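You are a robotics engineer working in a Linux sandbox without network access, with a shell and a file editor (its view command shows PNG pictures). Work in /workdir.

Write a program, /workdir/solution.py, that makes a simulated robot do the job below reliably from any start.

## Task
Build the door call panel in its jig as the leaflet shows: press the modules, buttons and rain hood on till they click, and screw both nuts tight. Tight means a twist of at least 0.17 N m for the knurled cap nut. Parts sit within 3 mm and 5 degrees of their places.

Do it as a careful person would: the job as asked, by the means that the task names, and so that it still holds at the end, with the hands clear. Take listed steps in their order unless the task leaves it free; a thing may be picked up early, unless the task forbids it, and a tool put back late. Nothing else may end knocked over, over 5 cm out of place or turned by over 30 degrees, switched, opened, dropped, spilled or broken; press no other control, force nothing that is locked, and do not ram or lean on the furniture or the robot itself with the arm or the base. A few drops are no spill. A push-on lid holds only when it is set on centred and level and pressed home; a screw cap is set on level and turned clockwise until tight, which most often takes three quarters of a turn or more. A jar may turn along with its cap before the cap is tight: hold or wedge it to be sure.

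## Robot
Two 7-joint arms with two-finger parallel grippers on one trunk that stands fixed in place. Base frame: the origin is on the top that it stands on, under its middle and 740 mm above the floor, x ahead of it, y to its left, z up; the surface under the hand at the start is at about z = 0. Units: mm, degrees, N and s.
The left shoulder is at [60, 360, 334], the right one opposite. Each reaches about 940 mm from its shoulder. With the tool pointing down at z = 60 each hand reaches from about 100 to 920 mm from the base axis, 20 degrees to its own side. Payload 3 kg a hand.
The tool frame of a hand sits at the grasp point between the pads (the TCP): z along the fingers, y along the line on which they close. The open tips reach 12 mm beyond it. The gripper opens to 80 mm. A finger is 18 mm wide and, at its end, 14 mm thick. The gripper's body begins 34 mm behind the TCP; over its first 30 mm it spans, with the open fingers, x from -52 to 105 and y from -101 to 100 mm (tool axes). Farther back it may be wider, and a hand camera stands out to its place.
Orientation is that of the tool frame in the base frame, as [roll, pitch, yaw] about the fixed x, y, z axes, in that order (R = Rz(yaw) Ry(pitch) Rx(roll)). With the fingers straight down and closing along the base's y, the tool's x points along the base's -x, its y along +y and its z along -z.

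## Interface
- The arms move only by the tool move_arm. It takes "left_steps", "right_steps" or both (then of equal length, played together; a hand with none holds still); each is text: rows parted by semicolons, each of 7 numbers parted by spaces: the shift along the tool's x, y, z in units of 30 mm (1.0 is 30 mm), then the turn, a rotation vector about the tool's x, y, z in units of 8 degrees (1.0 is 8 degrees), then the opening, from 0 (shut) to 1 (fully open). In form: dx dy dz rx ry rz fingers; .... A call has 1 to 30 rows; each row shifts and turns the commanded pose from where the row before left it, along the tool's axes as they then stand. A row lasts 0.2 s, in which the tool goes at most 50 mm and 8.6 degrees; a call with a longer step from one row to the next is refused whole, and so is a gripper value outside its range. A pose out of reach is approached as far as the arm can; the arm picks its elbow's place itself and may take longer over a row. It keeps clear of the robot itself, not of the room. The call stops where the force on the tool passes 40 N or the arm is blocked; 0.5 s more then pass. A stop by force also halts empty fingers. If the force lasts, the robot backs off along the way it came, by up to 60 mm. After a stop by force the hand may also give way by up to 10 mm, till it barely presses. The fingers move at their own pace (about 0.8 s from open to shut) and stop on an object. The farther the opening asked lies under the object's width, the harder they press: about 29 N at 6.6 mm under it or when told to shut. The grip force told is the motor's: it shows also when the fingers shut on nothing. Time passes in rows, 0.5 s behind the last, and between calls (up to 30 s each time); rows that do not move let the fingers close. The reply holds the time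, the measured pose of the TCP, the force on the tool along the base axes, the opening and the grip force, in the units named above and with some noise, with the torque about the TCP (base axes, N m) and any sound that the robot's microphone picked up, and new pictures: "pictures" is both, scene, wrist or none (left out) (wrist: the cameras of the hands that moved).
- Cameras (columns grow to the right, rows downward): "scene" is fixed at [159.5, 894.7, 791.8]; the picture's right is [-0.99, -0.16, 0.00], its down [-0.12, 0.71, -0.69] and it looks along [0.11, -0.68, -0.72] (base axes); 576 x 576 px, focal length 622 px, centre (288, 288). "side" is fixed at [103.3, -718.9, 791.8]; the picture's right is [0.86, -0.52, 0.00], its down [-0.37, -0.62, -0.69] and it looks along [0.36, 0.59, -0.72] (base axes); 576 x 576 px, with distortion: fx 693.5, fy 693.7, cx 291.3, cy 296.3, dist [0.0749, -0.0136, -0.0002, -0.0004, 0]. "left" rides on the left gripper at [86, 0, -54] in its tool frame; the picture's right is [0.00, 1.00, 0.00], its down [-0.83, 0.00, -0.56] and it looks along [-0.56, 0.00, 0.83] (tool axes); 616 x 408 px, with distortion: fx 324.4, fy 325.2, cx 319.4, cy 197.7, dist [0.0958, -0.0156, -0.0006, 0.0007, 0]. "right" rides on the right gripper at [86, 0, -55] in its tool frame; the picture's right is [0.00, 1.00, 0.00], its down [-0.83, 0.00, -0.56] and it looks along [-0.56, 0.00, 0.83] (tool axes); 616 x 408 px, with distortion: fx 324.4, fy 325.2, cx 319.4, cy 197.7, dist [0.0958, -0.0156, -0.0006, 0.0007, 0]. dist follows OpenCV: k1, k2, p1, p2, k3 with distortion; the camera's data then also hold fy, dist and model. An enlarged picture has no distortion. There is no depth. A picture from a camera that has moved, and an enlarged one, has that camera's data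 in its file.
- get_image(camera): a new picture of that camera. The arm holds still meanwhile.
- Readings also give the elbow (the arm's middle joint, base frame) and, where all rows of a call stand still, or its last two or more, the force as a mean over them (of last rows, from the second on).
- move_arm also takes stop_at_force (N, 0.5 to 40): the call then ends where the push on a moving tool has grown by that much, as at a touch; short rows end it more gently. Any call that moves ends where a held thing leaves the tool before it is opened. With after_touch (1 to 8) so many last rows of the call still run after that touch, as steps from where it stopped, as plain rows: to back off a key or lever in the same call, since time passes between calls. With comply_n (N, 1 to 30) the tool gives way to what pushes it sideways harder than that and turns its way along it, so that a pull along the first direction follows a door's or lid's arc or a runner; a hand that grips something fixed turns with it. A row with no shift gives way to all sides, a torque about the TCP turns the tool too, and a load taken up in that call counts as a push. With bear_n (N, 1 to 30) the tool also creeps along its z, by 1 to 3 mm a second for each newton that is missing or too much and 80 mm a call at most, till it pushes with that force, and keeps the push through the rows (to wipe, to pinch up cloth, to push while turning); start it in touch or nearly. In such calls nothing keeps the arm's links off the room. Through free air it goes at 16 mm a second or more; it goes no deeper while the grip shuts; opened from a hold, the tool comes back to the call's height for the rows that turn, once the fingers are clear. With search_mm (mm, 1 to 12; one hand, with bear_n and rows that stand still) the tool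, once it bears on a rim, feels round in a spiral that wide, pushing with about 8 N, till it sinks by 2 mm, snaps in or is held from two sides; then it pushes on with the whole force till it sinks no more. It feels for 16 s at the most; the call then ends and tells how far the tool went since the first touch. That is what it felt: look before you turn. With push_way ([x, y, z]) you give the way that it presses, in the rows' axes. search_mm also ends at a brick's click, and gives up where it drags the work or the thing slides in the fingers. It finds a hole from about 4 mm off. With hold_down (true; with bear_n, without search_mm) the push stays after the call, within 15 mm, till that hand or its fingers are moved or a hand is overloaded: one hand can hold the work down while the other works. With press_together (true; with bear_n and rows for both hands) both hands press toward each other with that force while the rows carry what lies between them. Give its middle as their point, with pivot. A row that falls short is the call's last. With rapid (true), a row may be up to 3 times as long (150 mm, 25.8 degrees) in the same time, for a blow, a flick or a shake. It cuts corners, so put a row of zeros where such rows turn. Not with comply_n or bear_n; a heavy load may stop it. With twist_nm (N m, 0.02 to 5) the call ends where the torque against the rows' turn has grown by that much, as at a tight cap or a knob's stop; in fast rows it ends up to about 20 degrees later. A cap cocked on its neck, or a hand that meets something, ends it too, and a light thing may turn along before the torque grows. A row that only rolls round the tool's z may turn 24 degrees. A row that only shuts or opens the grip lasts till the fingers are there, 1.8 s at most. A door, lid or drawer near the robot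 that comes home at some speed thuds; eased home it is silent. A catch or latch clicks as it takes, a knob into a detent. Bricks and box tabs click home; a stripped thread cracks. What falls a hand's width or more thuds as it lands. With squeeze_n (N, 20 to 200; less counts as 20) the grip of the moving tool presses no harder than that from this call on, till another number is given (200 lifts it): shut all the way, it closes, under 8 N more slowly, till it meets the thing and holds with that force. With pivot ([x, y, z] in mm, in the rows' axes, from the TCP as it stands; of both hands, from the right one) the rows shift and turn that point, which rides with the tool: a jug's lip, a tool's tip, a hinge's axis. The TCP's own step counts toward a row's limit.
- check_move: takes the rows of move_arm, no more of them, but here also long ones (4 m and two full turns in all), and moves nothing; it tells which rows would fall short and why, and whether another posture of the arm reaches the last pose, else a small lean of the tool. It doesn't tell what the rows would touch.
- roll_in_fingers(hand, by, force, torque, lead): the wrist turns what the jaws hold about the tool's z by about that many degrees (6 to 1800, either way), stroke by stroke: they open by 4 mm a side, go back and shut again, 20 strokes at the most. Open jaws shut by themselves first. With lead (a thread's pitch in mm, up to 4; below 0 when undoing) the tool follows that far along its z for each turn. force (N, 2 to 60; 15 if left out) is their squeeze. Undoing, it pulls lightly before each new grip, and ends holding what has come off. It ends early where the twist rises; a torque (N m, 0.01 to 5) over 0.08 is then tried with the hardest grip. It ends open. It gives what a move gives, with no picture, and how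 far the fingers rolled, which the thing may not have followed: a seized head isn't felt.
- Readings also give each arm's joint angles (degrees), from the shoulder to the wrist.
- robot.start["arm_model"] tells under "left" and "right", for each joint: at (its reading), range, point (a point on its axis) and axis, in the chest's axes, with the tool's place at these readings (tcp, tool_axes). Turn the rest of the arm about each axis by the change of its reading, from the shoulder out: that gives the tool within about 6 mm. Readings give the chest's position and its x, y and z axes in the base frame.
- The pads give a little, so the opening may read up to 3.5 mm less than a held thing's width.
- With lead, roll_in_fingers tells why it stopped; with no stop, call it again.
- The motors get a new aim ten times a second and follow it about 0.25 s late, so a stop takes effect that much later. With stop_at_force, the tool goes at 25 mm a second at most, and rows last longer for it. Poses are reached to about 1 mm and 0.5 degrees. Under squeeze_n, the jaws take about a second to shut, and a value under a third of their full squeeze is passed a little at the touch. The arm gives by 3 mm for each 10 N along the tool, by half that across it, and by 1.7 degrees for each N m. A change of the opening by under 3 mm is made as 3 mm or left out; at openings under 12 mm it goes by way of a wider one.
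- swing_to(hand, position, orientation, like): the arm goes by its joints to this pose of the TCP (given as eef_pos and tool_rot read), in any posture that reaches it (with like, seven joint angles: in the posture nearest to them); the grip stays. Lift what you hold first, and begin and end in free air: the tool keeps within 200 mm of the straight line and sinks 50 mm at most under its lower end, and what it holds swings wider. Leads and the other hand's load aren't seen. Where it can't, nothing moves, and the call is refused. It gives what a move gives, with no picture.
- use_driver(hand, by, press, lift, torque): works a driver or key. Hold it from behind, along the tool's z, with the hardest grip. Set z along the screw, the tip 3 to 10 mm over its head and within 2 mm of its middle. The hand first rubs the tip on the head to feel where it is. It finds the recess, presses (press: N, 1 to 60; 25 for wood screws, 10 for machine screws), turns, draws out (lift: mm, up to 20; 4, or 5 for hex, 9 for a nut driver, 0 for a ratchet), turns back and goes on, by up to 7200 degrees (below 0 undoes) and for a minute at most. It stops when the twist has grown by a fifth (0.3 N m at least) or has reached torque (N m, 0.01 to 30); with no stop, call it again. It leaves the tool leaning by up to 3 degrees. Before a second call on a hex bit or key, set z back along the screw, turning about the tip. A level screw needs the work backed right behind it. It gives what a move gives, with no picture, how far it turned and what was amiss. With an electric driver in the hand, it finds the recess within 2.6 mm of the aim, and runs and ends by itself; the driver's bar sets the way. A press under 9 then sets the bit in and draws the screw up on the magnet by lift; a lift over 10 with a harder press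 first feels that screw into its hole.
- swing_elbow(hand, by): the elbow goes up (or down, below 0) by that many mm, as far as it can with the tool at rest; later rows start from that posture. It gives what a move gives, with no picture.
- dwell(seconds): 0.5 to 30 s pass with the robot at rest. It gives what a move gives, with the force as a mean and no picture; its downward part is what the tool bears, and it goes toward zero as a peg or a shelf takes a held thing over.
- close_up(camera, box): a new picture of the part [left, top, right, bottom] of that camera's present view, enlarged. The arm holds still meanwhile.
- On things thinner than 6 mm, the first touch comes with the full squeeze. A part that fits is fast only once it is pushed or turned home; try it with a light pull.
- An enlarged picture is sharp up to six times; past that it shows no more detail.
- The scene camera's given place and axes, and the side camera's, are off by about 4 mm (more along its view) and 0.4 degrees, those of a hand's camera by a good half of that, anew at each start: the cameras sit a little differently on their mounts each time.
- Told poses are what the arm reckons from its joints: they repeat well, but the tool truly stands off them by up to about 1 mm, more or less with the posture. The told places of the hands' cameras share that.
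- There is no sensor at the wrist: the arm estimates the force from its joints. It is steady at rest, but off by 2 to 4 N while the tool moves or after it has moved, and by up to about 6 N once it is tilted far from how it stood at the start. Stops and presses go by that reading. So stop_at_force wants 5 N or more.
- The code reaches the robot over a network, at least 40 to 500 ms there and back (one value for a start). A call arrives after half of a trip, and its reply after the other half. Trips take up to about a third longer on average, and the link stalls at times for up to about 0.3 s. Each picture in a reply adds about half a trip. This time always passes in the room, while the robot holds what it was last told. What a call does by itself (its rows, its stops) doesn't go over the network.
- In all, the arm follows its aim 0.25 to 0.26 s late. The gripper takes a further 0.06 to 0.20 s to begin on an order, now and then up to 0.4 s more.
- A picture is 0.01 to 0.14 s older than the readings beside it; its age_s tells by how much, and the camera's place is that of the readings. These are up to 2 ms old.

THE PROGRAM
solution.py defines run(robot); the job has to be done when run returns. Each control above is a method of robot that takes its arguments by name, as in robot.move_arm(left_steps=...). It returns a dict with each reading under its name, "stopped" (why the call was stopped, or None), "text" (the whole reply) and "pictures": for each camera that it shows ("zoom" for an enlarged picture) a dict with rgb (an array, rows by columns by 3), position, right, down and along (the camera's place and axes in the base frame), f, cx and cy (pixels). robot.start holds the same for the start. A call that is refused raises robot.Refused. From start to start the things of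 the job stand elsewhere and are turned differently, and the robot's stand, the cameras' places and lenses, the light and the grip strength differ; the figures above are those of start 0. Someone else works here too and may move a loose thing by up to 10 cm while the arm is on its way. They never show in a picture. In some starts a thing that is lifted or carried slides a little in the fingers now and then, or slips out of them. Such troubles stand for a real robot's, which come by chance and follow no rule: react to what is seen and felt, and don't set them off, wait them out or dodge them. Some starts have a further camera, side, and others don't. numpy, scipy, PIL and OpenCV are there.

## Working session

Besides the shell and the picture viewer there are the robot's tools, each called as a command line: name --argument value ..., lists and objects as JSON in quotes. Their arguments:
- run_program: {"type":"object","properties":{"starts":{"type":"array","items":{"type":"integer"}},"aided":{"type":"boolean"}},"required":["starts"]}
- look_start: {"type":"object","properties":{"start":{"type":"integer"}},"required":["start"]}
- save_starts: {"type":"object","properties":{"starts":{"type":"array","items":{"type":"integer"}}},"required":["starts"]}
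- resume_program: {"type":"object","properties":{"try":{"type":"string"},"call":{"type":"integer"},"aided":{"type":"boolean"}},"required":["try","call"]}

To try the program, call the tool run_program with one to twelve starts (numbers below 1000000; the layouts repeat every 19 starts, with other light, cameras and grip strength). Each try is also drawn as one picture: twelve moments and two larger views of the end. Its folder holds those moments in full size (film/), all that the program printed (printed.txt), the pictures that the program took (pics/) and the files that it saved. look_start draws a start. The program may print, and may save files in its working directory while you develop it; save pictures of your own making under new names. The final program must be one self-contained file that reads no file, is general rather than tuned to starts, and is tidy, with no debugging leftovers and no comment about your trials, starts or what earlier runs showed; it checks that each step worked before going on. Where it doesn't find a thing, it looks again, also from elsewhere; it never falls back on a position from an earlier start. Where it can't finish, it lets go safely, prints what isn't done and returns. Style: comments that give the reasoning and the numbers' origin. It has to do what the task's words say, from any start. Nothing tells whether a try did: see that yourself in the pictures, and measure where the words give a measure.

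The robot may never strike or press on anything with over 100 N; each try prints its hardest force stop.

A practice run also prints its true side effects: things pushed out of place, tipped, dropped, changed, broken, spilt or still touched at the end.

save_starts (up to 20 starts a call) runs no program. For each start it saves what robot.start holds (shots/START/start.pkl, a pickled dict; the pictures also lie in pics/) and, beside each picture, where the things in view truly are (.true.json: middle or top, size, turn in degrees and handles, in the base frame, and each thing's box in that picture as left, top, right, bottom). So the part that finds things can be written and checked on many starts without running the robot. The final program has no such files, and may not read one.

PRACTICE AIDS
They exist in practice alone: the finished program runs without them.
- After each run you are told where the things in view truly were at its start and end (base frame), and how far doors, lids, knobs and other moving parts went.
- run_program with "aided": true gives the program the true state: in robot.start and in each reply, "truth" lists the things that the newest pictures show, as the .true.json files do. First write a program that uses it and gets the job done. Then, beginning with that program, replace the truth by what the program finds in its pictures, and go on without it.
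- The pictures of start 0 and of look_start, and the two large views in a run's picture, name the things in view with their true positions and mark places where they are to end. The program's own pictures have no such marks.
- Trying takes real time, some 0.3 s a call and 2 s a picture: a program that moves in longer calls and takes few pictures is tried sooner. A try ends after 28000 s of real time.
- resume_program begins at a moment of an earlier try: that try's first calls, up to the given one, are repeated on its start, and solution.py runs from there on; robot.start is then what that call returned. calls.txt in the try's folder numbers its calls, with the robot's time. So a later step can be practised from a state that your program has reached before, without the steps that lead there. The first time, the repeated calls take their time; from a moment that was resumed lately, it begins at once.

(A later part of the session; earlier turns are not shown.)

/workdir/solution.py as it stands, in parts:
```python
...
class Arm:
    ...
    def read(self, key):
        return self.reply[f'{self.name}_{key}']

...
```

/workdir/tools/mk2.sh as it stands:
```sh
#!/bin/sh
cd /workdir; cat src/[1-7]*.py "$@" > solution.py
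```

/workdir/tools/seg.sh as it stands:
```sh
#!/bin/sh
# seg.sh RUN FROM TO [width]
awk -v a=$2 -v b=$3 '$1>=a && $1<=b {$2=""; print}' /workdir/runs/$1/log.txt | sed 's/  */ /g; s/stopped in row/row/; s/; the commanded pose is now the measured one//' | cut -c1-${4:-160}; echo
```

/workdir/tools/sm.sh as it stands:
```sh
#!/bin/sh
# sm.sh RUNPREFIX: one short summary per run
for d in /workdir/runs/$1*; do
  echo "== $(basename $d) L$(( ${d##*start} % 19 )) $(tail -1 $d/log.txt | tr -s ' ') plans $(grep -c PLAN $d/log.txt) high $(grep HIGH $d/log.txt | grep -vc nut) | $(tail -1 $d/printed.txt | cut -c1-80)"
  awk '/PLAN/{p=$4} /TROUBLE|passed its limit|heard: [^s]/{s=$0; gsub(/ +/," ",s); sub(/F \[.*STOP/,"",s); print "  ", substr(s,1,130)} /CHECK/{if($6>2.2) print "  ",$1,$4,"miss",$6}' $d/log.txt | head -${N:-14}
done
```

```bash
cd /workdir; tools/seg.sh 045_start3010 0 9999 170 | grep "PLAN\|TROUBLE\|identify\|END\|inspect\|fit reach\|lower\|CHECK"
```

```text
770 identify 49 0.80 nut 400.8 33.0 13.0 -180.0 -0.0 169.2 | 0.29 hood
770 PLAN nut cpu 7 right cost 21.4 w 23 lean -30/45 G -2.5 0.0 -5.2 0.0 -30.0 180.0 -> 413.2 45.6 11.5 120.0 90.0 0.0
777 fit reach nut sup 0.68 by [1.61 -1.00 -0.03 -0.00 -0.01 0.65] 402.4 32.0 13.0 -180.0 0.0 169.9
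792 lower 1.01
794 PLAN nut cpu 25 left cost 14.0 w 23 lean 45/-30 G -7.8 0.0 13.8 180.0 45.0 180.0 -> 410.0 40.0 0.0 0.0 0.0 -150.0
816 fit reach nut sup 0.65 by [-0.42 -0.10 0.04 0.00 -0.00 0.31] 412.8 45.5 11.5 -179.3 90.0 61.0
832 lower -1.02
834 PLAN nut cpu 36 right cost 7.5 w 23 lean 0/0 G -0.0 -0.0 18.0 180.0 0.0 60.0 -> seat
864 fit reach nut sup 0.69 by [-3.14 -2.20 -0.04 0.00 0.00 0.55] 406.9 37.8 -0.0 -0.0 0.0 -149.4
877 lower 5.09
1018 CHECK nut miss 1.4 [0.40 -0.50 -0.05 1.43 2.76 -0.24] [257.0, 379.0, 52.0] 99.0 0
1018 END (one)
```

```bash
cd /workdir && for r in 3006 3015; do n=$(grep -m1 "camera is not home" runs/038_start$r/log.txt | awk '{print $1}'); echo == $r; tools/seg.sh 038_start$r $((n-22)) $((n+25)) 170; done; n=$(grep -m1 "did not close" runs/038_start3006/log.txt | awk '{print $1}');  tools/seg.sh 038_start3006 $((n-25)) $((n+2)) 170
```

```text
== 3006
190 fit reach camera sup 0.82 by [1.44 0.92 0.98 0.01 0.00 0.08] 512.9 -25.6 1.3 -0.0 0.0 7.2
194 grip r z 28.4 F [-0.8, 1.3, 0.7] M [0.0, -0.03, 0.32] o 29.1 25.7
201 fit view_load camera sup 0.69 by [0.85 -0.15 -0.45 0.04 -0.23 0.03]
204 lower 2.47
206 fit view_load camera sup 0.72 by [0.05 -0.08 -0.14 0.02 0.03 -0.03]
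206 down camera mean [0.58 0.11 2.63] max 2.7
211 fit view_seat panel sup 0.79 by [0.12 0.67 0.97 -0.00 -0.01 0.21] 256.1 250.8 11.0 0.0 -0.0 -89.8
211 fit check_seat camera sup 0.77 by [0.08 0.38 1.80 -0.12 0.05 0.33] 255.9 349.7 25.1 0.0 0.1 90.5
211 fit check_seat camera sup 0.77 by [0.33 0.38 -3.03 -0.12 -0.01 0.33] 256.1 349.7 25.2 -0.0 0.1 90.5
211 CHECK camera miss 1.9 [-0.37 0.08 1.80 -0.05 -0.11 0.33] [256.0, 349.0, 36.0] 90.0 0
211 TROUBLE the camera is not home yet
211 PLAN camera cpu 25 right cost 6.7 w 30 lean 15/15 G -0.0 -17.1 26.9 180.0 -15.0 90.0 -> seat
216 fit reach camera sup 0.82 by [-1.42 0.17 0.12 0.00 0.03 -0.21] 254.4 349.9 25.2 0.1 0.1 90.3
220 grip r z 52.0 F [-0.8, 1.8, -0.6] M [-0.26, -0.12, 0.21] o 29.1 26.5
221 press r z 51.2 F [0.3, -1.7, 2.0] M [-0.04, 0.17, 0.24] o 29.1 25.9 STOP
225 fit view_seat panel sup 0.77 by [-0.64 0.23 0.72 0.00 -0.00 0.09] 255.4 251.0 10.7 0.0 0.0 -89.7
225 fit check_seat camera sup 0.77 by [-0.80 -0.08 1.70 0.20 0.58 1.58] 254.2 349.5 24.7 0.6 -0.2 91.8
225 fit check_seat camera sup 0.77 by [-0.95 -0.05 -2.70 0.29 0.48 1.58] 254.0 349.5 25.3 0.5 -0.3 91.8
225 CHECK camera miss 2.3 [0.08 -0.80 1.70 -0.58 0.20 1.58] [255.0, 349.0, 36.0] 92.0 0
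225 TROUBLE the camera is not home yet
225 PLAN camera cpu 26 right cost 7.4 w 30 lean -1/-1 G 0.0 13.0 25.5 180.0 0.0 -90.0 -> seat

== 3015
327 fit reach camera sup 0.81 by [-1.48 1.10 0.26 -0.00 -0.00 0.30] 470.2 -119.7 1.0 -0.0 -0.0 120.2
331 grip r z 28.2 F [1.2, 0.2, -1.1] M [0.06, 0.2, 0.07] o 29.3 32.3
338 fit view_load camera sup 0.68 by [0.36 -0.03 0.15 0.05 -0.00 -0.21]
341 lower 0.55
343 fit view_load camera sup 0.70 by [-0.21 -0.04 -0.03 -0.03 -0.15 -0.31]
343 down camera mean [0.13 0.04 0.60] max 0.6
348 fit view_seat panel sup 0.75 by [-0.31 1.49 -0.18 -0.02 -0.01 -0.08] 206.6 200.7 9.8 0.0 -0.0 -90.2
348 fit check_seat camera sup 0.73 by [0.60 0.26 1.80 -0.08 0.24 0.74] 207.5 299.5 23.9 -0.2 -0.1 -89.5
348 fit check_seat camera sup 0.72 by [1.03 0.22 -2.93 -0.15 0.08 0.86] 207.9 299.4 24.2 -0.1 -0.2 -89.3
348 CHECK camera miss 2.1 [-0.26 0.60 1.80 -0.24 -0.08 0.74] [207.0, 299.0, 36.0] -89.0 0
348 TROUBLE the camera is not home yet
348 PLAN camera cpu 55 right cost 8.8 w 30 lean 30/30 G 0.0 19.0 22.1 -180.0 -30.0 -90.0 -> seat
355 fit reach camera sup 0.86 by [-0.84 -0.28 0.23 0.00 -0.01 -0.03] 206.7 299.2 24.1 -0.2 -0.1 -89.5
359 grip r z 46.4 F [1.5, 0.6, 1.1] M [-0.02, 0.01, 0.0] o 29.3 32.4
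360 press r z 44.9 F [1.4, 0.0, 2.1] M [-0.04, 0.11, 0.15] o 29.3 32.0 STOP heard: snap
362 PLAN speaker cpu 64 right cost 5.9 w 30 lean -15/-15 G 2.6 0.0 21.6 180.0 15.0 0.0 -> seat
369 fit view_seat panel sup 0.67 by [0.10 -0.22 0.17 0.00 0.01 -0.00] 206.7 200.5 10.2 -0.0 0.0 -90.2

492 fit view_load green sup 0.87 by [-0.13 -0.16 0.75 -0.09 0.13 -0.14]
495 lower 1.42
497 PLAN green cpu 56 right cost 0.5 w 30 lean 0/0 G -0.0 0.0 21.5 180.0 0.0 0.0 -> seat
503 fit view_seat panel sup 0.76 by [-0.76 0.10 1.07 -0.00 -0.00 0.03] 254.8 250.9 11.1 0.0 -0.0 -89.8
509 fit reach green sup 0.78 by [0.49 -1.50 0.69 0.02 0.01 -0.00] 550.5 58.5 0.7 -0.0 -0.0 120.0
513 grip r z 22.7 F [-0.6, 0.9, -0.5] M [0.1, 0.01, 0.34] o 0.0 17.8
513 TROUBLE the fingers did not close on the green as planned
515 PLAN green cpu 57 right cost 0.5 w 30 lean 0/0 G -0.0 0.0 21.5 180.0 0.0 180.0 -> seat
```

```bash
cd /workdir && tools/mk2.sh tools/dbg.py && python3 -c "import ast;ast.parse(open('solution.py').read())"; df -h . | tail -1
```

```text
/dev/vda        252G  3.7G   78G   5% /
```

run_program --starts '[4022,4024,4013,4026,4018,4009,4011,4012,4014,4016,4017,4019]'

```text
start 4022: the program ran to its end; ended at 2224 s after 1475 calls; force stops 1, the hardest at 40 N; side effects: none; picture: runs/046_start4022/film.png
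truly, at the start (base frame, mm): panel backplate middle [309.0, 254.0, 21.0], turned -90.0 degrees; long bus board middle [252.0, 504.0, 9.0], turned -172.0 degrees; panel fascia middle [393.0, 213.0, 10.0], turned -87.0 degrees; camera module middle [271.0, -162.0, 13.0], turned -72.0 degrees; speaker module middle [286.0, -98.0, 13.0], turned -179.0 degrees; red flat button middle [322.0, -229.0, 9.0], turned -152.0 degrees; yellow flat button middle [489.0, -200.0, 9.0], turned 63.0 degrees; green flat button middle [242.0, -36.0, 9.0], turned 94.0 degrees; blue flat button middle [307.0, 14.0, 9.0], turned -26.0 degrees; reader module middle [439.0, -278.0, 13.0], turned 25.0 degrees; knurled cap nut middle [218.0, -174.0, 7.0], turned -149.0 degrees; knurled cap nut middle [524.0, -66.0, 7.0], turned -148.0 degrees; rain hood middle [369.0, -143.0, 17.0], turned -88.0 degrees; leaflet middle [605.0, 205.0, 133.0], turned -91.0 degrees; sealed screw tub middle [646.0, -300.0, 32.0], turned -86.0 degrees; wire reel middle [636.0, -410.0, 24.0], turned -83.0 degrees
truly, at the end (base frame, mm): panel backplate middle [206.0, 201.0, 31.0], turned -90.0 degrees; long bus board middle [206.0, 200.0, 29.0], turned -90.0 degrees; panel fascia middle [206.0, 200.0, 36.0], turned -90.0 degrees; camera module middle [206.0, 298.0, 35.0], turned -89.0 degrees; speaker module middle [206.0, 260.0, 35.0], turned -90.0 degrees; red flat button middle [206.0, 208.0, 35.0], turned 90.0 degrees; yellow flat button middle [206.0, 186.0, 35.0], turned -90.0 degrees; green flat button middle [206.0, 164.0, 35.0], turned 90.0 degrees; blue flat button middle [206.0, 142.0, 35.0], turned 90.0 degrees; reader module middle [206.0, 107.0, 35.0], turned -90.0 degrees; knurled cap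 nut middle [206.0, 72.0, 52.0], turned -2.0 degrees; knurled cap nut middle [206.0, 330.0, 52.0], turned -50.0 degrees; rain hood middle [206.0, 318.0, 55.0], turned -90.0 degrees
Giving up: the hood could not be fitted.
Not done: hood.

start 4024: the program ran to its end; ended at 2488 s after 1677 calls; force stops 0; side effects: none; picture: runs/046_start4024/film.png
truly, at the start (base frame, mm): panel backplate middle [298.0, 273.0, 21.0], turned -83.0 degrees; long bus board middle [317.0, 520.0, 9.0], turned 156.0 degrees; panel fascia middle [422.0, 209.0, 10.0], turned -92.0 degrees; camera module middle [544.0, -79.0, 13.0], turned -178.0 degrees; speaker module middle [338.0, -226.0, 13.0], turned 142.0 degrees; red flat button middle [159.0, -58.0, 9.0], turned -134.0 degrees; yellow flat button middle [121.0, -7.0, 9.0], turned -92.0 degrees; green flat button middle [151.0, -213.0, 9.0], turned -87.0 degrees; blue flat button middle [424.0, -117.0, 9.0], turned 4.0 degrees; reader module middle [230.0, -127.0, 13.0], turned 55.0 degrees; knurled cap nut middle [373.0, -119.0, 7.0], turned 77.0 degrees; knurled cap nut middle [387.0, -40.0, 7.0], turned 130.0 degrees; rain hood middle [291.0, 31.0, 17.0], turned 34.0 degrees; leaflet middle [612.0, 274.0, 133.0], turned -93.0 degrees; sealed screw tub middle [646.0, -300.0, 32.0], turned -86.0 degrees; wire reel middle [636.0, -410.0, 24.0], turned -83.0 degrees
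truly, at the end (base frame, mm): panel backplate middle [206.0, 200.0, 31.0], turned -90.0 degrees; long bus board middle [206.0, 200.0, 29.0], turned -90.0 degrees; panel fascia middle [206.0, 200.0, 36.0], turned -90.0 degrees; camera module middle [205.0, 298.0, 35.0], turned -89.0 degrees; speaker module middle [205.0, 260.0, 35.0], turned 90.0 degrees; red flat button middle [206.0, 208.0, 35.0], turned 90.0 degrees; yellow flat button middle [206.0, 186.0, 35.0], turned -90.0 degrees; green flat button middle [206.0, 164.0, 35.0], turned -90.0 degrees; blue flat button middle [206.0, 142.0, 35.0], turned 90.0 degrees; reader module middle [206.0, 107.0, 35.0], turned 90.0 degrees; knurled cap nut middle [206.0, 71.0, 52.0], turned -164.0 degrees; knurled cap nut middle [205.0, 329.0, 52.0], turned 90.0 degrees; rain hood middle [205.0, 318.0, 55.0], turned -90.0 degrees
Giving up: the hood could not be fitted.
Not done: hood.

start 4013: the program ran to its end; ended at 2244 s after 1318 calls; force stops 0; side effects: none; picture: runs/046_start4013/film.png
truly, at the start (base frame, mm): panel backplate middle [356.0, 270.0, 21.0], turned -88.0 degrees; long bus board middle [169.0, 540.0, 9.0], turned -116.0 degrees; panel fascia middle [435.0, 274.0, 10.0], turned -88.0 degrees; camera module middle [513.0, -26.0, 13.0], turned 7.0 degrees; speaker module middle [205.0, -93.0, 13.0], turned -92.0 degrees; red flat button middle [155.0, 136.0, 9.0], turned -134.0 degrees; yellow flat button middle [440.0, -92.0, 9.0], turned 39.0 degrees; green flat button middle [517.0, 101.0, 9.0], turned 161.0 degrees; blue flat button middle [142.0, 36.0, 9.0], turned 104.0 degrees; reader module middle [407.0, 65.0, 13.0], turned -173.0 degrees; knurled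 cap nut middle [38.0, -77.0, 7.0], turned 85.0 degrees; knurled cap nut middle [373.0, 8.0, 7.0], turned 46.0 degrees; rain hood middle [415.0, -176.0, 17.0], turned 96.0 degrees; leaflet middle [643.0, 365.0, 133.0], turned -97.0 degrees; sealed screw tub middle [696.0, -250.0, 32.0], turned -86.0 degrees; wire reel middle [686.0, -360.0, 24.0], turned -83.0 degrees
truly, at the end (base frame, mm): panel backplate middle [256.0, 251.0, 31.0], turned -90.0 degrees; long bus board middle [256.0, 250.0, 29.0], turned -90.0 degrees; panel fascia middle [256.0, 251.0, 36.0], turned -90.0 degrees; camera module middle [256.0, 348.0, 35.0], turned 91.0 degrees; speaker module middle [256.0, 310.0, 35.0], turned 90.0 degrees; red flat button middle [256.0, 258.0, 35.0], turned -90.0 degrees; yellow flat button middle [256.0, 236.0, 35.0], turned -90.0 degrees; green flat button middle [256.0, 214.0, 35.0], turned 90.0 degrees; blue flat button middle [256.0, 192.0, 35.0], turned 90.0 degrees; reader module middle [256.0, 157.0, 35.0], turned 90.0 degrees; knurled cap nut middle [256.0, 380.0, 52.0], turned -78.0 degrees; knurled cap nut middle [256.0, 122.0, 52.0], turned -38.0 degrees; rain hood middle [256.0, 369.0, 54.0], turned -90.0 degrees
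The panel is built.

start 4026: the program ran to its end; ended at 2952 s after 1726 calls; force stops 0; side effects: none; picture: runs/046_start4026/film.png
truly, at the start (base frame, mm): panel backplate middle [326.0, 310.0, 21.0], turned -90.0 degrees; long bus board middle [196.0, 511.0, 9.0], turned -169.0 degrees; panel fascia middle [431.0, 350.0, 10.0], turned -77.0 degrees; camera module middle [264.0, 47.0, 13.0], turned 149.0 degrees; speaker module middle [328.0, -198.0, 13.0], turned 44.0 degrees; red flat button middle [455.0, -148.0, 9.0], turned 12.0 degrees; yellow flat button middle [176.0, 83.0, 9.0], turned -4.0 degrees; green flat button middle [343.0, -75.0, 9.0], turned 0.0 degrees; blue flat button middle [173.0, -21.0, 9.0], turned 126.0 degrees; reader module middle [399.0, 73.0, 13.0], turned -115.0 degrees; knurled cap nut middle [193.0, 206.0, 7.0], turned 49.0 degrees; knurled cap nut middle [97.0, -11.0, 7.0], turned -42.0 degrees; rain hood middle [411.0, -49.0, 17.0], turned -100.0 degrees; leaflet middle [637.0, 133.0, 133.0], turned -87.0 degrees; sealed screw tub middle [696.0, -250.0, 32.0], turned -86.0 degrees
truly, at the end (base frame, mm): panel backplate middle [257.0, 250.0, 31.0], turned -90.0 degrees; long bus board middle [257.0, 250.0, 29.0], turned -90.0 degrees; panel fascia middle [257.0, 250.0, 36.0], turned -90.0 degrees; camera module middle [257.0, 348.0, 35.0], turned -90.0 degrees; speaker module middle [257.0, 310.0, 35.0], turned -90.0 degrees; red flat button middle [257.0, 258.0, 35.0], turned -90.0 degrees; yellow flat button middle [257.0, 236.0, 35.0], turned -90.0 degrees; green flat button middle [257.0, 214.0, 35.0], turned -90.0 degrees; blue flat button middle [257.0, 192.0, 35.0], turned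 90.0 degrees; reader module middle [257.0, 157.0, 35.0], turned -90.0 degrees; knurled cap nut middle [257.0, 379.0, 52.0], turned -94.0 degrees; knurled cap nut middle [256.0, 121.0, 52.0], turned 31.0 degrees; rain hood middle [256.0, 368.0, 54.0], turned -90.0 degrees
The panel is built.

start 4018: the program ran to its end; ended at 2181 s after 1243 calls; force stops 2, the hardest at 43 N; side effects: none; picture: runs/046_start4018/film.png
truly, at the start (base frame, mm): panel backplate middle [346.0, 123.0, 21.0], turned -93.0 degrees; long bus board middle [365.0, 414.0, 9.0], turned 4.0 degrees; panel fascia middle [436.0, 92.0, 10.0], turned -95.0 degrees; camera module middle [188.0, -112.0, 13.0], turned -124.0 degrees; speaker module middle [282.0, -123.0, 13.0], turned 99.0 degrees; red flat button middle [163.0, 120.0, 9.0], turned 141.0 degrees; yellow flat button middle [334.0, -329.0, 9.0], turned 43.0 degrees; green flat button middle [186.0, 11.0, 9.0], turned -43.0 degrees; blue flat button middle [212.0, -242.0, 9.0], turned -92.0 degrees; reader module middle [329.0, -185.0, 13.0], turned -169.0 degrees; knurled cap nut middle [432.0, -126.0, 7.0], turned 157.0 degrees; knurled cap nut middle [47.0, -91.0, 7.0], turned 42.0 degrees; rain hood middle [423.0, -245.0, 17.0], turned 84.0 degrees; leaflet middle [612.0, 172.0, 133.0], turned -88.0 degrees; wire reel middle [686.0, -460.0, 24.0], turned -83.0 degrees; sealed screw tub middle [696.0, -350.0, 32.0], turned -86.0 degrees
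truly, at the end (base frame, mm): panel backplate middle [256.0, 149.0, 31.0], turned -90.0 degrees; long bus board middle [256.0, 149.0, 29.0], turned -90.0 degrees; panel fascia middle [257.0, 149.0, 36.0], turned -90.0 degrees; camera module middle [256.0, 247.0, 35.0], turned 90.0 degrees; speaker module middle [256.0, 209.0, 35.0], turned 90.0 degrees; red flat button middle [256.0, 157.0, 35.0], turned 90.0 degrees; yellow flat button middle [256.0, 135.0, 35.0], turned 90.0 degrees; green flat button middle [256.0, 113.0, 35.0], turned -89.0 degrees; blue flat button middle [256.0, 91.0, 35.0], turned 89.0 degrees; reader module middle [256.0, 56.0, 35.0], turned -90.0 degrees; knurled cap nut middle [256.0, 20.0, 52.0], turned -72.0 degrees; knurled cap nut middle [256.0, 278.0, 52.0], turned -123.0 degrees; rain hood middle [256.0, 267.0, 54.0], turned -90.0 degrees
The panel is built.

start 4009: the program ran to its end; ended at 1628 s after 1002 calls; force stops 0; side effects: none; picture: runs/046_start4009/film.png
truly, at the start (base frame, mm): panel backplate middle [335.0, 101.0, 21.0], turned -94.0 degrees; long bus board middle [348.0, 469.0, 9.0], turned 87.0 degrees; panel fascia middle [432.0, 94.0, 10.0], turned -81.0 degrees; camera module middle [631.0, -230.0, 13.0], turned 68.0 degrees; speaker module middle [367.0, -191.0, 13.0], turned 137.0 degrees; red flat button middle [372.0, -246.0, 9.0], turned -1.0 degrees; yellow flat button middle [458.0, -270.0, 9.0], turned -118.0 degrees; green flat button middle [318.0, -113.0, 9.0], turned 31.0 degrees; blue flat button middle [188.0, 102.0, 9.0], turned 135.0 degrees; reader module middle [181.0, -202.0, 13.0], turned -134.0 degrees; knurled cap nut middle [455.0, -219.0, 7.0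], turned 49.0 degrees; knurled cap nut middle [457.0, -159.0, 7.0], turned -128.0 degrees; rain hood middle [302.0, -286.0, 17.0], turned -149.0 degrees; leaflet middle [629.0, 195.0, 133.0], turned -96.0 degrees; sealed screw tub middle [696.0, -400.0, 32.0], turned -86.0 degrees; wire reel middle [686.0, -510.0, 24.0], turned -83.0 degrees
truly, at the end (base frame, mm): panel backplate middle [255.0, 100.0, 31.0], turned -90.0 degrees; long bus board middle [255.0, 100.0, 29.0], turned -90.0 degrees; panel fascia middle [256.0, 100.0, 36.0], turned -90.0 degrees; camera module middle [256.0, 198.0, 35.0], turned 90.0 degrees; speaker module middle [256.0, 160.0, 35.0], turned -90.0 degrees; red flat button middle [255.0, 108.0, 35.0], turned 90.0 degrees; yellow flat button middle [255.0, 86.0, 35.0], turned -90.0 degrees; green flat button middle [255.0, 64.0, 35.0], turned 90.0 degrees; blue flat button middle [255.0, 42.0, 35.0], turned 90.0 degrees; reader module middle [255.0, 7.0, 35.0], turned -90.0 degrees; knurled cap nut middle [255.0, 229.0, 52.0], turned 35.0 degrees; knurled cap nut middle [256.0, -29.0, 52.0], turned 117.0 degrees; rain hood middle [256.0, 218.0, 54.0], turned -90.0 degrees
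The panel is built.

start 4011: the program ran to its end; ended at 1467 s after 950 calls; force stops 0; side effects: none; picture: runs/046_start4011/film.png
truly, at the start (base frame, mm): panel backplate middle [330.0, 85.0, 21.0], turned -90.0 degrees; long bus board middle [461.0, 370.0, 9.0], turned -9.0 degrees; panel fascia middle [471.0, 118.0, 10.0], turned -91.0 degrees; camera module middle [324.0, -313.0, 13.0], turned -162.0 degrees; speaker module middle [529.0, -307.0, 13.0], turned 99.0 degrees; red flat button middle [345.0, -129.0, 9.0], turned -70.0 degrees; yellow flat button middle [401.0, 20.0, 9.0], turned -20.0 degrees; green flat button middle [428.0, -281.0, 9.0], turned -62.0 degrees; blue flat button middle [472.0, -382.0, 9.0], turned -151.0 degrees; reader module middle [477.0, -178.0, 13.0], turned -149.0 degrees; knurled cap nut middle [404.0, -218.0, 7.0], turned -68.0 degrees; knurled cap nut middle [164.0, -16.0, 7.0], turned -79.0 degrees; rain hood middle [306.0, -222.0, 17.0], turned -94.0 degrees; leaflet middle [648.0, 36.0, 133.0], turned -87.0 degrees; sealed screw tub middle [696.0, -450.0, 32.0], turned -86.0 degrees; wire reel middle [686.0, -560.0, 24.0], turned -83.0 degrees
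truly, at the end (base frame, mm): panel backplate middle [256.0, 49.0, 31.0], turned -90.0 degrees; long bus board middle [256.0, 49.0, 29.0], turned -90.0 degrees; panel fascia middle [256.0, 49.0, 36.0], turned -90.0 degrees; camera module middle [255.0, 147.0, 35.0], turned -90.0 degrees; speaker module middle [256.0, 109.0, 35.0], turned 90.0 degrees; red flat button middle [256.0, 57.0, 35.0], turned -90.0 degrees; yellow flat button middle [256.0, 35.0, 35.0], turned 90.0 degrees; green flat button middle [256.0, 13.0, 35.0], turned -90.0 degrees; blue flat button middle [256.0, -9.0, 35.0], turned 90.0 degrees; reader module middle [256.0, -44.0, 35.0], turned 90.0 degrees; knurled cap nut middle [256.0, -80.0, 53.0], turned 39.0 degrees; knurled cap nut middle [255.0, 178.0, 52.0], turned -161.0 degrees; rain hood middle [256.0, 167.0, 54.0], turned -90.0 degrees
The panel is built.

start 4012: the program ran to its end; ended at 1930 s after 1057 calls; force stops 0; side effects: none; picture: runs/046_start4012/film.png
truly, at the start (base frame, mm): panel backplate middle [388.0, 16.0, 21.0], turned -90.0 degrees; long bus board middle [171.0, 201.0, 9.0], turned 59.0 degrees; panel fascia middle [457.0, 119.0, 10.0], turned -92.0 degrees; camera module middle [445.0, -127.0, 13.0], turned 9.0 degrees; speaker module middle [191.0, -313.0, 13.0], turned 113.0 degrees; red flat button middle [467.0, -310.0, 9.0], turned 70.0 degrees; yellow flat button middle [385.0, -396.0, 9.0], turned -102.0 degrees; green flat button middle [172.0, -235.0, 9.0], turned -17.0 degrees; blue flat button middle [365.0, -215.0, 9.0], turned -162.0 degrees; reader module middle [486.0, -393.0, 13.0], turned 55.0 degrees; knurled cap nut middle [349.0, -313.0, 7.0],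 turned 65.0 degrees; knurled cap nut middle [441.0, -234.0, 7.0], turned 109.0 degrees; rain hood middle [247.0, -526.0, 17.0], turned -85.0 degrees; leaflet middle [645.0, -1.0, 133.0], turned -98.0 degrees
truly, at the end (base frame, mm): panel backplate middle [256.0, -51.0, 31.0], turned -90.0 degrees; long bus board middle [255.0, -51.0, 29.0], turned -90.0 degrees; panel fascia middle [256.0, -51.0, 36.0], turned -90.0 degrees; camera module middle [255.0, 47.0, 35.0], turned 90.0 degrees; speaker module middle [255.0, 9.0, 35.0], turned -90.0 degrees; red flat button middle [255.0, -43.0, 35.0], turned -90.0 degrees; yellow flat button middle [255.0, -65.0, 35.0], turned 89.0 degrees; green flat button middle [255.0, -87.0, 35.0], turned -90.0 degrees; blue flat button middle [256.0, -109.0, 35.0], turned -90.0 degrees; reader module middle [256.0, -144.0, 35.0], turned 90.0 degrees; knurled cap nut middle [256.0, 78.0, 52.0], turned 106.0 degrees; knurled cap nut middle [256.0, -180.0, 52.0], turned 67.0 degrees; rain hood middle [256.0, 67.0, 54.0], turned -90.0 degrees
The panel is built.

start 4014: the program ran to its end; ended at 2087 s after 1337 calls; force stops 0; side effects: none; picture: runs/046_start4014/film.png
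truly, at the start (base frame, mm): panel backplate middle [359.0, 318.0, 21.0], turned -81.0 degrees; long bus board middle [277.0, 593.0, 9.0], turned 48.0 degrees; panel fascia middle [468.0, 442.0, 10.0], turned -88.0 degrees; camera module middle [505.0, -20.0, 13.0], turned -48.0 degrees; speaker module middle [295.0, -129.0, 13.0], turned 125.0 degrees; red flat button middle [102.0, 202.0, 9.0], turned 68.0 degrees; yellow flat button middle [129.0, 64.0, 9.0], turned -22.0 degrees; green flat button middle [442.0, 224.0, 9.0], turned 42.0 degrees; blue flat button middle [381.0, 113.0, 9.0], turned 149.0 degrees; reader module middle [277.0, -266.0, 13.0], turned 7.0 degrees; knurled cap nut middle [417.0, -231.0, 7.0], turned -146.0 degrees; knurled cap nut middle [220.0, 25.0, 7.0], turned -175.0 degrees; rain hood middle [343.0, -39.0, 17.0], turned -37.0 degrees; sealed screw tub middle [696.0, -250.0, 32.0], turned -86.0 degrees; leaflet middle [646.0, 265.0, 133.0], turned -91.0 degrees; wire reel middle [686.0, -360.0, 24.0], turned -83.0 degrees
truly, at the end (base frame, mm): panel backplate middle [256.0, 251.0, 31.0], turned -90.0 degrees; long bus board middle [256.0, 250.0, 29.0], turned -90.0 degrees; panel fascia middle [255.0, 250.0, 36.0], turned -90.0 degrees; camera module middle [256.0, 348.0, 35.0], turned 90.0 degrees; speaker module middle [256.0, 310.0, 35.0], turned -90.0 degrees; red flat button middle [256.0, 258.0, 35.0], turned 90.0 degrees; yellow flat button middle [256.0, 236.0, 35.0], turned -90.0 degrees; green flat button middle [256.0, 214.0, 35.0], turned -90.0 degrees; blue flat button middle [256.0, 192.0, 35.0], turned -90.0 degrees; reader module middle [256.0, 157.0, 35.0], turned -90.0 degrees; knurled cap nut middle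 [256.0, 122.0, 52.0], turned -52.0 degrees; knurled cap nut middle [256.0, 380.0, 52.0], turned 52.0 degrees; rain hood middle [256.0, 368.0, 54.0], turned -90.0 degrees
The panel is built.

start 4016: the program ran to its end; ended at 1718 s after 1039 calls; force stops 0; side effects: none; picture: runs/046_start4016/film.png
truly, at the start (base frame, mm): panel backplate middle [353.0, 278.0, 21.0], turned 97.0 degrees; long bus board middle [417.0, 579.0, 9.0], turned 92.0 degrees; panel fascia middle [437.0, 223.0, 10.0], turned -89.0 degrees; camera module middle [299.0, -209.0, 13.0], turned 178.0 degrees; speaker module middle [407.0, -58.0, 13.0], turned 160.0 degrees; red flat button middle [158.0, -120.0, 9.0], turned -129.0 degrees; yellow flat button middle [327.0, 71.0, 9.0], turned 134.0 degrees; green flat button middle [176.0, 105.0, 9.0], turned -99.0 degrees; blue flat button middle [548.0, -177.0, 9.0], turned 93.0 degrees; reader module middle [470.0, -38.0, 13.0], turned -141.0 degrees; knurled cap nut middle [320.0, -55.0, 7.0], turned -62.0 degrees; knurled cap nut middle [404.0, 6.0, 7.0], turned 153.0 degrees; rain hood middle [97.0, 118.0, 17.0], turned -168.0 degrees; leaflet middle [629.0, 262.0, 133.0], turned -76.0 degrees; sealed screw tub middle [696.0, -300.0, 32.0], turned -86.0 degrees; wire reel middle [686.0, -410.0, 24.0], turned -83.0 degrees
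truly, at the end (base frame, mm): panel backplate middle [256.0, 201.0, 31.0], turned -90.0 degrees; long bus board middle [256.0, 201.0, 29.0], turned -90.0 degrees; panel fascia middle [256.0, 201.0, 36.0], turned -90.0 degrees; camera module middle [256.0, 299.0, 35.0], turned 90.0 degrees; speaker module middle [256.0, 261.0, 35.0], turned -90.0 degrees; red flat button middle [256.0, 209.0, 35.0], turned 90.0 degrees; yellow flat button middle [256.0, 187.0, 35.0], turned 90.0 degrees; green flat button middle [256.0, 165.0, 35.0], turned 90.0 degrees; blue flat button middle [256.0, 143.0, 35.0], turned 90.0 degrees; reader module middle [256.0, 108.0, 35.0], turned -90.0 degrees; knurled cap nut middle [256.0, 72.0, 52.0], turned 174.0 degrees; knurled cap nut middle [257.0, 330.0, 52.0], turned -55.0 degrees; rain hood middle [257.0, 319.0, 54.0], turned -90.0 degrees
The panel is built.

start 4017: the program ran to its end; ended at 2148 s after 1411 calls; force stops 1, the hardest at 40 N; side effects: none; picture: runs/046_start4017/film.png
truly, at the start (base frame, mm): panel backplate middle [354.0, 300.0, 21.0], turned -96.0 degrees; long bus board middle [246.0, 691.0, 9.0], turned -9.0 degrees; panel fascia middle [447.0, 261.0, 10.0], turned -93.0 degrees; camera module middle [386.0, -52.0, 13.0], turned 78.0 degrees; speaker module middle [532.0, 88.0, 13.0], turned -166.0 degrees; red flat button middle [305.0, -99.0, 9.0], turned 58.0 degrees; yellow flat button middle [108.0, -218.0, 9.0], turned 135.0 degrees; green flat button middle [294.0, -31.0, 9.0], turned -50.0 degrees; blue flat button middle [132.0, 108.0, 9.0], turned 66.0 degrees; reader module middle [395.0, 7.0, 13.0], turned 73.0 degrees; knurled cap nut middle [199.0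, 131.0, 7.0], turned -62.0 degrees; knurled cap nut middle [645.0, 70.0, 7.0], turned 42.0 degrees; rain hood middle [367.0, -230.0, 17.0], turned -63.0 degrees; leaflet middle [641.0, 348.0, 133.0], turned -79.0 degrees; sealed screw tub middle [696.0, -250.0, 32.0], turned -86.0 degrees; wire reel middle [686.0, -360.0, 24.0], turned -83.0 degrees
truly, at the end (base frame, mm): panel backplate middle [257.0, 250.0, 31.0], turned -90.0 degrees; long bus board middle [256.0, 251.0, 29.0], turned -90.0 degrees; panel fascia middle [256.0, 251.0, 36.0], turned -90.0 degrees; camera module middle [256.0, 349.0, 35.0], turned 93.0 degrees; speaker module middle [256.0, 311.0, 35.0], turned -90.0 degrees; red flat button middle [256.0, 259.0, 35.0], turned 90.0 degrees; yellow flat button middle [256.0, 237.0, 35.0], turned 91.0 degrees; green flat button middle [256.0, 215.0, 35.0], turned -90.0 degrees; blue flat button middle [256.0, 193.0, 35.0], turned 90.0 degrees; reader module middle [256.0, 158.0, 35.0], turned 90.0 degrees; knurled cap nut middle [257.0, 121.0, 52.0], turned -176.0 degrees; knurled cap nut middle [257.0, 379.0, 52.0], turned -171.0 degrees; rain hood middle [256.0, 368.0, 54.0], turned -90.0 degrees
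The panel is built.

start 4019: the program ran to its end; ended at 1969 s after 1098 calls; force stops 0; side effects: none; picture: runs/046_start4019/film.png
truly, at the start (base frame, mm): panel backplate middle [347.0, 82.0, 21.0], turned -91.0 degrees; long bus board middle [381.0, 500.0, 9.0], turned 167.0 degrees; panel fascia middle [439.0, 215.0, 10.0], turned -92.0 degrees; camera module middle [180.0, -19.0, 13.0], turned -163.0 degrees; speaker module middle [295.0, -219.0, 13.0], turned 133.0 degrees; red flat button middle [377.0, -146.0, 9.0], turned -147.0 degrees; yellow flat button middle [453.0, 0.0, 9.0], turned 53.0 degrees; green flat button middle [135.0, 114.0, 9.0], turned -15.0 degrees; blue flat button middle [195.0, 87.0, 9.0], turned -68.0 degrees; reader module middle [175.0, -158.0, 13.0], turned -56.0 degrees; knurled cap nut middle [301.0, -126.0, 7.0], turned 133.0 degrees; knurled cap nut middle [198.0, -92.0, 7.0], turned 163.0 degrees; rain hood middle [494.0, -193.0, 17.0], turned 51.0 degrees; leaflet middle [656.0, 160.0, 133.0], turned -84.0 degrees; sealed screw tub middle [696.0, -300.0, 32.0], turned -86.0 degrees; wire reel middle [686.0, -410.0, 24.0], turned -83.0 degrees
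truly, at the end (base frame, mm): panel backplate middle [256.0, 200.0, 31.0], turned -90.0 degrees; long bus board middle [257.0, 200.0, 29.0], turned -90.0 degrees; panel fascia middle [257.0, 199.0, 36.0], turned -90.0 degrees; camera module middle [256.0, 298.0, 35.0], turned 90.0 degrees; speaker module middle [256.0, 260.0, 35.0], turned -90.0 degrees; red flat button middle [256.0, 208.0, 35.0], turned 90.0 degrees; yellow flat button middle [257.0, 186.0, 35.0], turned 90.0 degrees; green flat button middle [257.0, 164.0, 35.0], turned 91.0 degrees; blue flat button middle [257.0, 142.0, 35.0], turned 91.0 degrees; reader module middle [257.0, 107.0, 35.0], turned 90.0 degrees; knurled cap nut middle [257.0, 71.0, 52.0], turned 120.0 degrees; knurled cap nut middle [256.0, 329.0, 52.0], turned 87.0 degrees; rain hood middle [257.0, 317.0, 54.0], turned -90.0 degrees
The panel is built.
```

```bash
cd /workdir; N=9 tools/sm.sh 046
```

```text
== 046_start4009 L0 1002 1627.5 END cpu 69 plans 21 high 4 | The panel is built.
   144 board miss 6.2
    144 213.0 TROUBLE the board is not home yet
    231 345.4 TROUBLE the camera slipped out of the fingers
    416 626.1 TROUBLE the yellow slipped out of the fingers
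    445 663.2 travel r z 109.0  heard: thud stopped (right hand): the held thing left the tool; the commanded pose is now the measure
    445 663.2 TROUBLE the yellow slipped out of the fingers
== 046_start4011 L2  950 1466.6 END cpu 65 plans 18 high 3 | The panel is built.
   140 board miss 2.4
    169 213.4 TROUBLE the camera does not go onto its seat
== 046_start4012 L3 1057 1929.7 END cpu 83 plans 22 high 5 | The panel is built.
    190 314.5 TROUBLE the camera does not go onto its seat
== 046_start4013 L4 1318 2243.9 END cpu 121 plans 28 high 9 | The panel is built.
    213 336.9 TROUBLE the camera does not go onto its seat
    261 412.9 TROUBLE the camera is not home yet
    276 436.7 TROUBLE the camera is not home yet
    363 594.4 TROUBLE the speaker does not show in the fingers as it should
    428 700.9 TROUBLE the speaker does not show in the fingers as it should
   1265 2148.9 TROUBLE the hood is not home yet
   1278 2173.8 TROUBLE the hood is not home yet
   1289 2193.8 TROUBLE the hood is not home yet
== 046_start4014 L5 1337 2087.3 END cpu 123 plans 31 high 6 | The panel is built.
    214 323.7 TROUBLE the board slipped out of the fingers
    325 466.9 TROUBLE the speaker does not show in the fingers as it should
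    720 1116.2 TROUBLE the left arm cannot reach down there
    720 1116.2 TROUBLE the left arm cannot reach down there
    996 1533.8 TROUBLE the nut slipped out of the fingers
   1104 1705.2 TROUBLE the nut slipped out of the fingers
   1281 2001.0 TROUBLE the hood is not home yet
   1294 2018.6 TROUBLE the hood is not home yet
   1306 2038.0 TROUBLE the hood is not home yet
== 046_start4016 L7 1039 1718.0 END cpu 101 plans 26 high 5 | The panel is built.
    962 1600.8 TROUBLE the hood is not home yet
    976 1619.9 TROUBLE the hood is not home yet
    990 1638.5 TROUBLE the hood is not home yet
   1001 1657.6 TROUBLE the hood is not home yet
   1014 1676.4 TROUBLE the hood is not home yet
== 046_start4017 L8 1411 2147.6 END cpu 107 plans 29 high 10 | The panel is built.
    257 375.7 TROUBLE the camera does not go onto its seat
    302 438.7 TROUBLE the camera is not home yet
   317 camera miss 2.4
    317 456.3 TROUBLE the camera is not home yet
    414 606.0 TROUBLE the speaker does not go onto its seat
    424 620.8 TROUBLE something lies in the way on the table
    537 792.8 TROUBLE the red slipped out of the fingers
   1362 2069.9 TROUBLE the hood is not home yet
   1375 2087.4 TROUBLE the hood is not home yet
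== 046_start4018 L9 1243 2181.3 END cpu 126 plans 25 high 16 | The panel is built.
    151 234.0 TROUBLE the board does not go onto its seat
    205 315.9 TROUBLE the board does not go onto its seat
    296 453.4 insert r z 48.0  the right tool went since the first touch: [-0.9, 1.1, -2.6] stopped in row 4 (right hand): the force 
    306 466.1 TROUBLE the camera does not go onto its seat
    572 919.5 press r z 40.2  heard: snap stopped in row 11 (right hand): the force on the tool passed its limit at 43 N (the reading
== 046_start4019 L10 1098 1969.0 END cpu 106 plans 22 high 4 | The panel is built.
   166 board miss 3.0
    671 1143.7 TROUBLE the nut does not show on its seat
    747 1305.2 TROUBLE the nut is not where it was
== 046_start4022 L13 1475 2223.8 END cpu 155 plans 40 high 4 | Not done: hood.
    283 428.0 TROUBLE the camera does not go onto its seat
    330 502.3 TROUBLE the camera is not home yet
    697 1097.8 press r z 43.6  heard: snap stopped in row 9 (right hand): the force on the tool passed its limit at 40 N (the reading
   1261 1947.8 TROUBLE the hood is not home yet
   1275 1966.2 TROUBLE the hood is not home yet
   1287 1981.4 TROUBLE the hood is not home yet
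   1299 1996.5 TROUBLE the hood is not home yet
   1311 2011.5 TROUBLE the hood is not home yet
   1323 2026.5 TROUBLE the hood is not home yet
== 046_start4024 L15 1677 2488.3 END cpu 200 plans 47 high 6 | Not done: hood.
    220 299.4 TROUBLE the camera does not go onto its seat
    285 384.1 TROUBLE the camera is not home yet
    344 470.5 TROUBLE the speaker does not show in the fingers as it should
    495 700.6 TROUBLE the fingers did not close on the red as planned
    509 720.8 TROUBLE the red is not where it was
    765 1130.8 TROUBLE the green slipped out of the fingers
    790 1167.5 TROUBLE no way is found to move the green
    795 1173.2 TROUBLE no way is found to move the green
   1414 2134.8 TROUBLE the hood slipped out of the fingers
== 046_start4026 L17 1726 2951.5 END cpu 259 plans 37 high 14 | The panel is built.
    312 514.6 TROUBLE the speaker slipped out of the fingers
    448 747.0 TROUBLE the speaker does not go onto its seat
    507 834.7 TROUBLE the speaker does not go onto its seat
    517 849.0 TROUBLE something lies in the way on the table
    960 1621.2 TROUBLE the blue slipped out of the fingers
   1117 1889.9 TROUBLE the nut slipped out of the fingers
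   1518 2610.7 TROUBLE the hood does not show in the fingers as it should
   1533 2635.9 TROUBLE the hood is not where it was
   1604 2761.3 TROUBLE the hood does not show in the fingers as it should
```

```bash
cd /workdir && for r in 4022 4024; do n=$(grep -m1 "PLAN hood" runs/046_start$r/log.txt | awk '{print $1}'); echo == $r; tools/seg.sh 046_start$r $n $((n+110)) 170 | grep -v "fit view_seat" | head -30; done
```

```text
== 4022
1212 fit check_seat nut sup 0.75 by [0.27 0.52 -0.09 -1.60 -0.39 -0.01] 206.4 69.5 45.3 1.2 1.1 150.1
1212 fit check_seat nut sup 0.66 by [-0.60 1.27 -3.49 0.68 0.23 -0.19] 205.5 70.2 46.9 -0.5 -0.5 149.9
1212 CHECK nut miss 1.0 [-0.52 0.27 -0.09 0.39 -1.60 -0.01]
1212 PLAN hood cpu 146 right cost 6.4 w 3 lean -30/-30 G -26.0 10.1 39.9 180.0 30.0 90.0 -> seat
1241 fit reach hood sup 0.80 by [-1.21 -0.18 -0.09 -0.05 0.07 0.04] 369.5 -142.9 0.1 -0.0 -0.1 -87.6
1245 grip r z 39.7 F [0.4, -3.7, 1.8] M [0.49, -0.02, -0.17] o 2.0 44.2
1252 fit view_load hood sup 0.79 by [0.21 0.09 0.08 -0.10 0.19 -0.05]
1255 lower 0.93
1257 fit view_load hood sup 0.70 by [-0.02 0.55 -0.31 -0.15 -0.08 0.47]
1257 down hood mean [0.59 0.57 1.20] max 1.4
1261 fit check_seat hood sup 0.73 by [-0.29 0.20 1.10 -0.47 0.14 -0.14] 205.1 316.6 38.1 -0.1 -0.5 -90.2
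1261 fit check_seat hood sup 0.73 by [-0.21 0.22 -3.83 -0.46 0.13 -0.15] 205.2 316.7 38.2 -0.1 -0.5 -90.2
1261 CHECK hood miss 1.5 [-0.20 -0.29 1.10 -0.14 -0.47 -0.14]
1261 TROUBLE the hood is not home yet
1261 PLAN hood cpu 147 right cost 5.9 w 42 lean -30/-30 G 0.9 3.5 51.4 180.0 30.0 36.0 -> seat
1268 fit reach hood sup 0.77 by [-0.09 -0.11 0.11 0.11 0.72 -0.17] 205.0 316.7 38.2 -0.0 0.3 -90.4
1272 press r z 82.8 F [-1.0, -1.5, 3.1] M [0.2, -0.12, -0.14] o 49.9 0.3 STOP
1275 fit check_seat hood sup 0.78 by [-0.59 0.81 1.09 0.26 0.06 0.22] 204.7 317.1 38.1 -0.1 0.3 -89.8
1275 fit check_seat hood sup 0.77 by [-0.58 0.78 -3.88 0.18 0.05 0.22] 204.7 317.0 38.1 -0.0 0.2 -89.8
1275 CHECK hood miss 1.7 [-0.81 -0.59 1.09 -0.06 0.26 0.22]
1275 TROUBLE the hood is not home yet
1275 PLAN hood cpu 148 right cost 7.8 w 42 lean -30/-30 G 0.9 3.5 51.4 180.0 30.0 36.0 -> seat
1280 fit reach hood sup 0.78 by [-0.11 0.22 -0.01 0.06 -0.23 0.14] 204.9 317.2 38.1 0.0 0.0 -89.7
1284 press r z 84.2 F [0.4, 1.1, 3.5] M [0.11, 0.03, -0.02] o 50.2 0.4 STOP
1287 fit check_seat hood sup 0.77 by [-0.50 0.80 1.04 0.35 0.10 -0.62] 205.0 317.8 38.0 -0.1 0.4 -90.6
1287 fit check_seat hood sup 0.77 by [-0.48 0.77 -3.93 0.30 0.09 -0.62] 205.0 317.8 38.0 -0.1 0.3 -90.6
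1287 CHECK hood miss 1.7 [-0.80 -0.50 1.04 -0.10 0.35 -0.62]
1287 TROUBLE the hood is not home yet
1287 PLAN hood cpu 148 right cost 16.4 w 42 lean -30/-30 G 0.9 3.5 51.4 180.0 30.0 36.0 -> seat
1292 fit reach hood sup 0.77 by [0.50 0.17 0.18 0.17 -0.13 0.07] 205.2 317.3 38.2 0.1 0.2 -90.5
== 4024
1390 fit check_seat nut sup 0.61 by [-0.03 1.33 -0.38 1.59 0.14 -0.08] 206.0 70.4 45.7 -1.4 0.7 -150.3
1390 fit check_seat nut sup 0.62 by [0.42 1.95 -4.51 2.48 -0.49 -0.28] 206.5 71.0 46.5 -1.9 1.6 -150.5
1390 CHECK nut miss 1.5 [-1.33 -0.04 -0.38 -0.14 1.59 -0.08]
1390 PLAN hood cpu 168 left cost 8.6 w 55 lean 0/0 G -6.8 0.0 27.0 180.0 0.0 180.0 -> 350.0 120.0 0.0 0.0 0.0 0.0
1408 fit reach hood sup 0.75 by [-1.24 -1.77 -0.06 0.00 -0.02 0.01] 290.3 30.6 0.3 0.0 -0.1 34.2
1412 grip l z 27.0 F [0.4, 0.5, 2.4] M [0.0, 0.11, -0.06] o 55.0 34.7
1414 travel l z 87.1 F [0.2, 1.3, 1.6] M [-0.14, 0.07, -0.06] o 12.2 0.0 STOP stopped (left hand): the held thing left the tool
1414 TROUBLE the hood slipped out of the fingers
1424 identify 49 0.91 hood 351.0 99.6 0.2 -0.0 0.0 4.7
1424 PLAN hood cpu 192 right cost 7.2 w 3 lean -30/-30 G -26.0 10.1 39.9 180.0 30.0 90.0 -> seat
1454 fit reach hood sup 0.71 by [-0.45 -0.20 -0.22 -0.12 -0.06 0.12] 350.6 99.4 -0.0 -0.1 -0.0 4.9
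1458 grip r z 40.1 F [-0.2, -3.3, -2.0] M [-0.05, -0.27, 0.02] o 2.1 34.0
1465 fit view_load hood sup 0.71 by [3.57 0.37 -1.56 -0.42 3.58 0.28]
1468 lower 2.34
1470 fit view_load hood sup 0.71 by [-2.30 0.31 2.02 -0.21 -1.85 0.14]
1470 down hood mean [-0.23 0.32 1.79] max 2.7
1474 fit check_seat hood sup 0.73 by [-0.67 0.13 0.91 -0.24 0.21 0.30] 204.7 316.3 38.2 -0.2 -0.2 -89.7
1474 fit check_seat hood sup 0.73 by [-0.62 0.14 -4.06 -0.22 0.19 0.28] 204.7 316.4 38.2 -0.2 -0.2 -89.7
1474 CHECK hood miss 1.2 [-0.12 -0.67 0.91 -0.20 -0.24 0.30]
1474 TROUBLE the hood is not home yet
1474 PLAN hood cpu 193 right cost 5.7 w 42 lean -30/-30 G 0.9 3.5 51.4 180.0 30.0 36.0 -> seat
1480 fit reach hood sup 0.75 by [0.04 0.19 -0.08 0.11 0.61 -0.18] 204.8 316.3 38.1 -0.1 0.4 -89.9
1484 press r z 83.3 F [-0.3, -4.4, -0.9] M [0.39, 0.15, -0.24] o 50.1 0.5 STOP
1487 fit check_seat hood sup 0.77 by [-0.56 0.72 1.14 0.48 0.14 0.04] 204.7 316.8 38.0 -0.1 0.5 -89.8
1487 fit check_seat hood sup 0.77 by [-0.54 0.70 -3.83 0.44 0.14 0.05] 204.8 316.7 38.1 -0.1 0.5 -89.8
1487 CHECK hood miss 1.7 [-0.72 -0.56 1.14 -0.14 0.48 0.04]
1487 TROUBLE the hood is not home yet
1487 PLAN hood cpu 193 right cost 7.7 w 42 lean -30/-30 G 0.9 3.5 51.4 180.0 30.0 36.0 -> seat
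1491 fit reach hood sup 0.75 by [-0.14 0.22 0.21 -0.00 -0.10 0.02] 205.0 316.9 38.2 -0.1 0.4 -89.8
1495 press r z 83.2 F [-0.6, -4.1, 0.8] M [0.21, -0.13, -0.15] o 50.1 1.1 STOP
```

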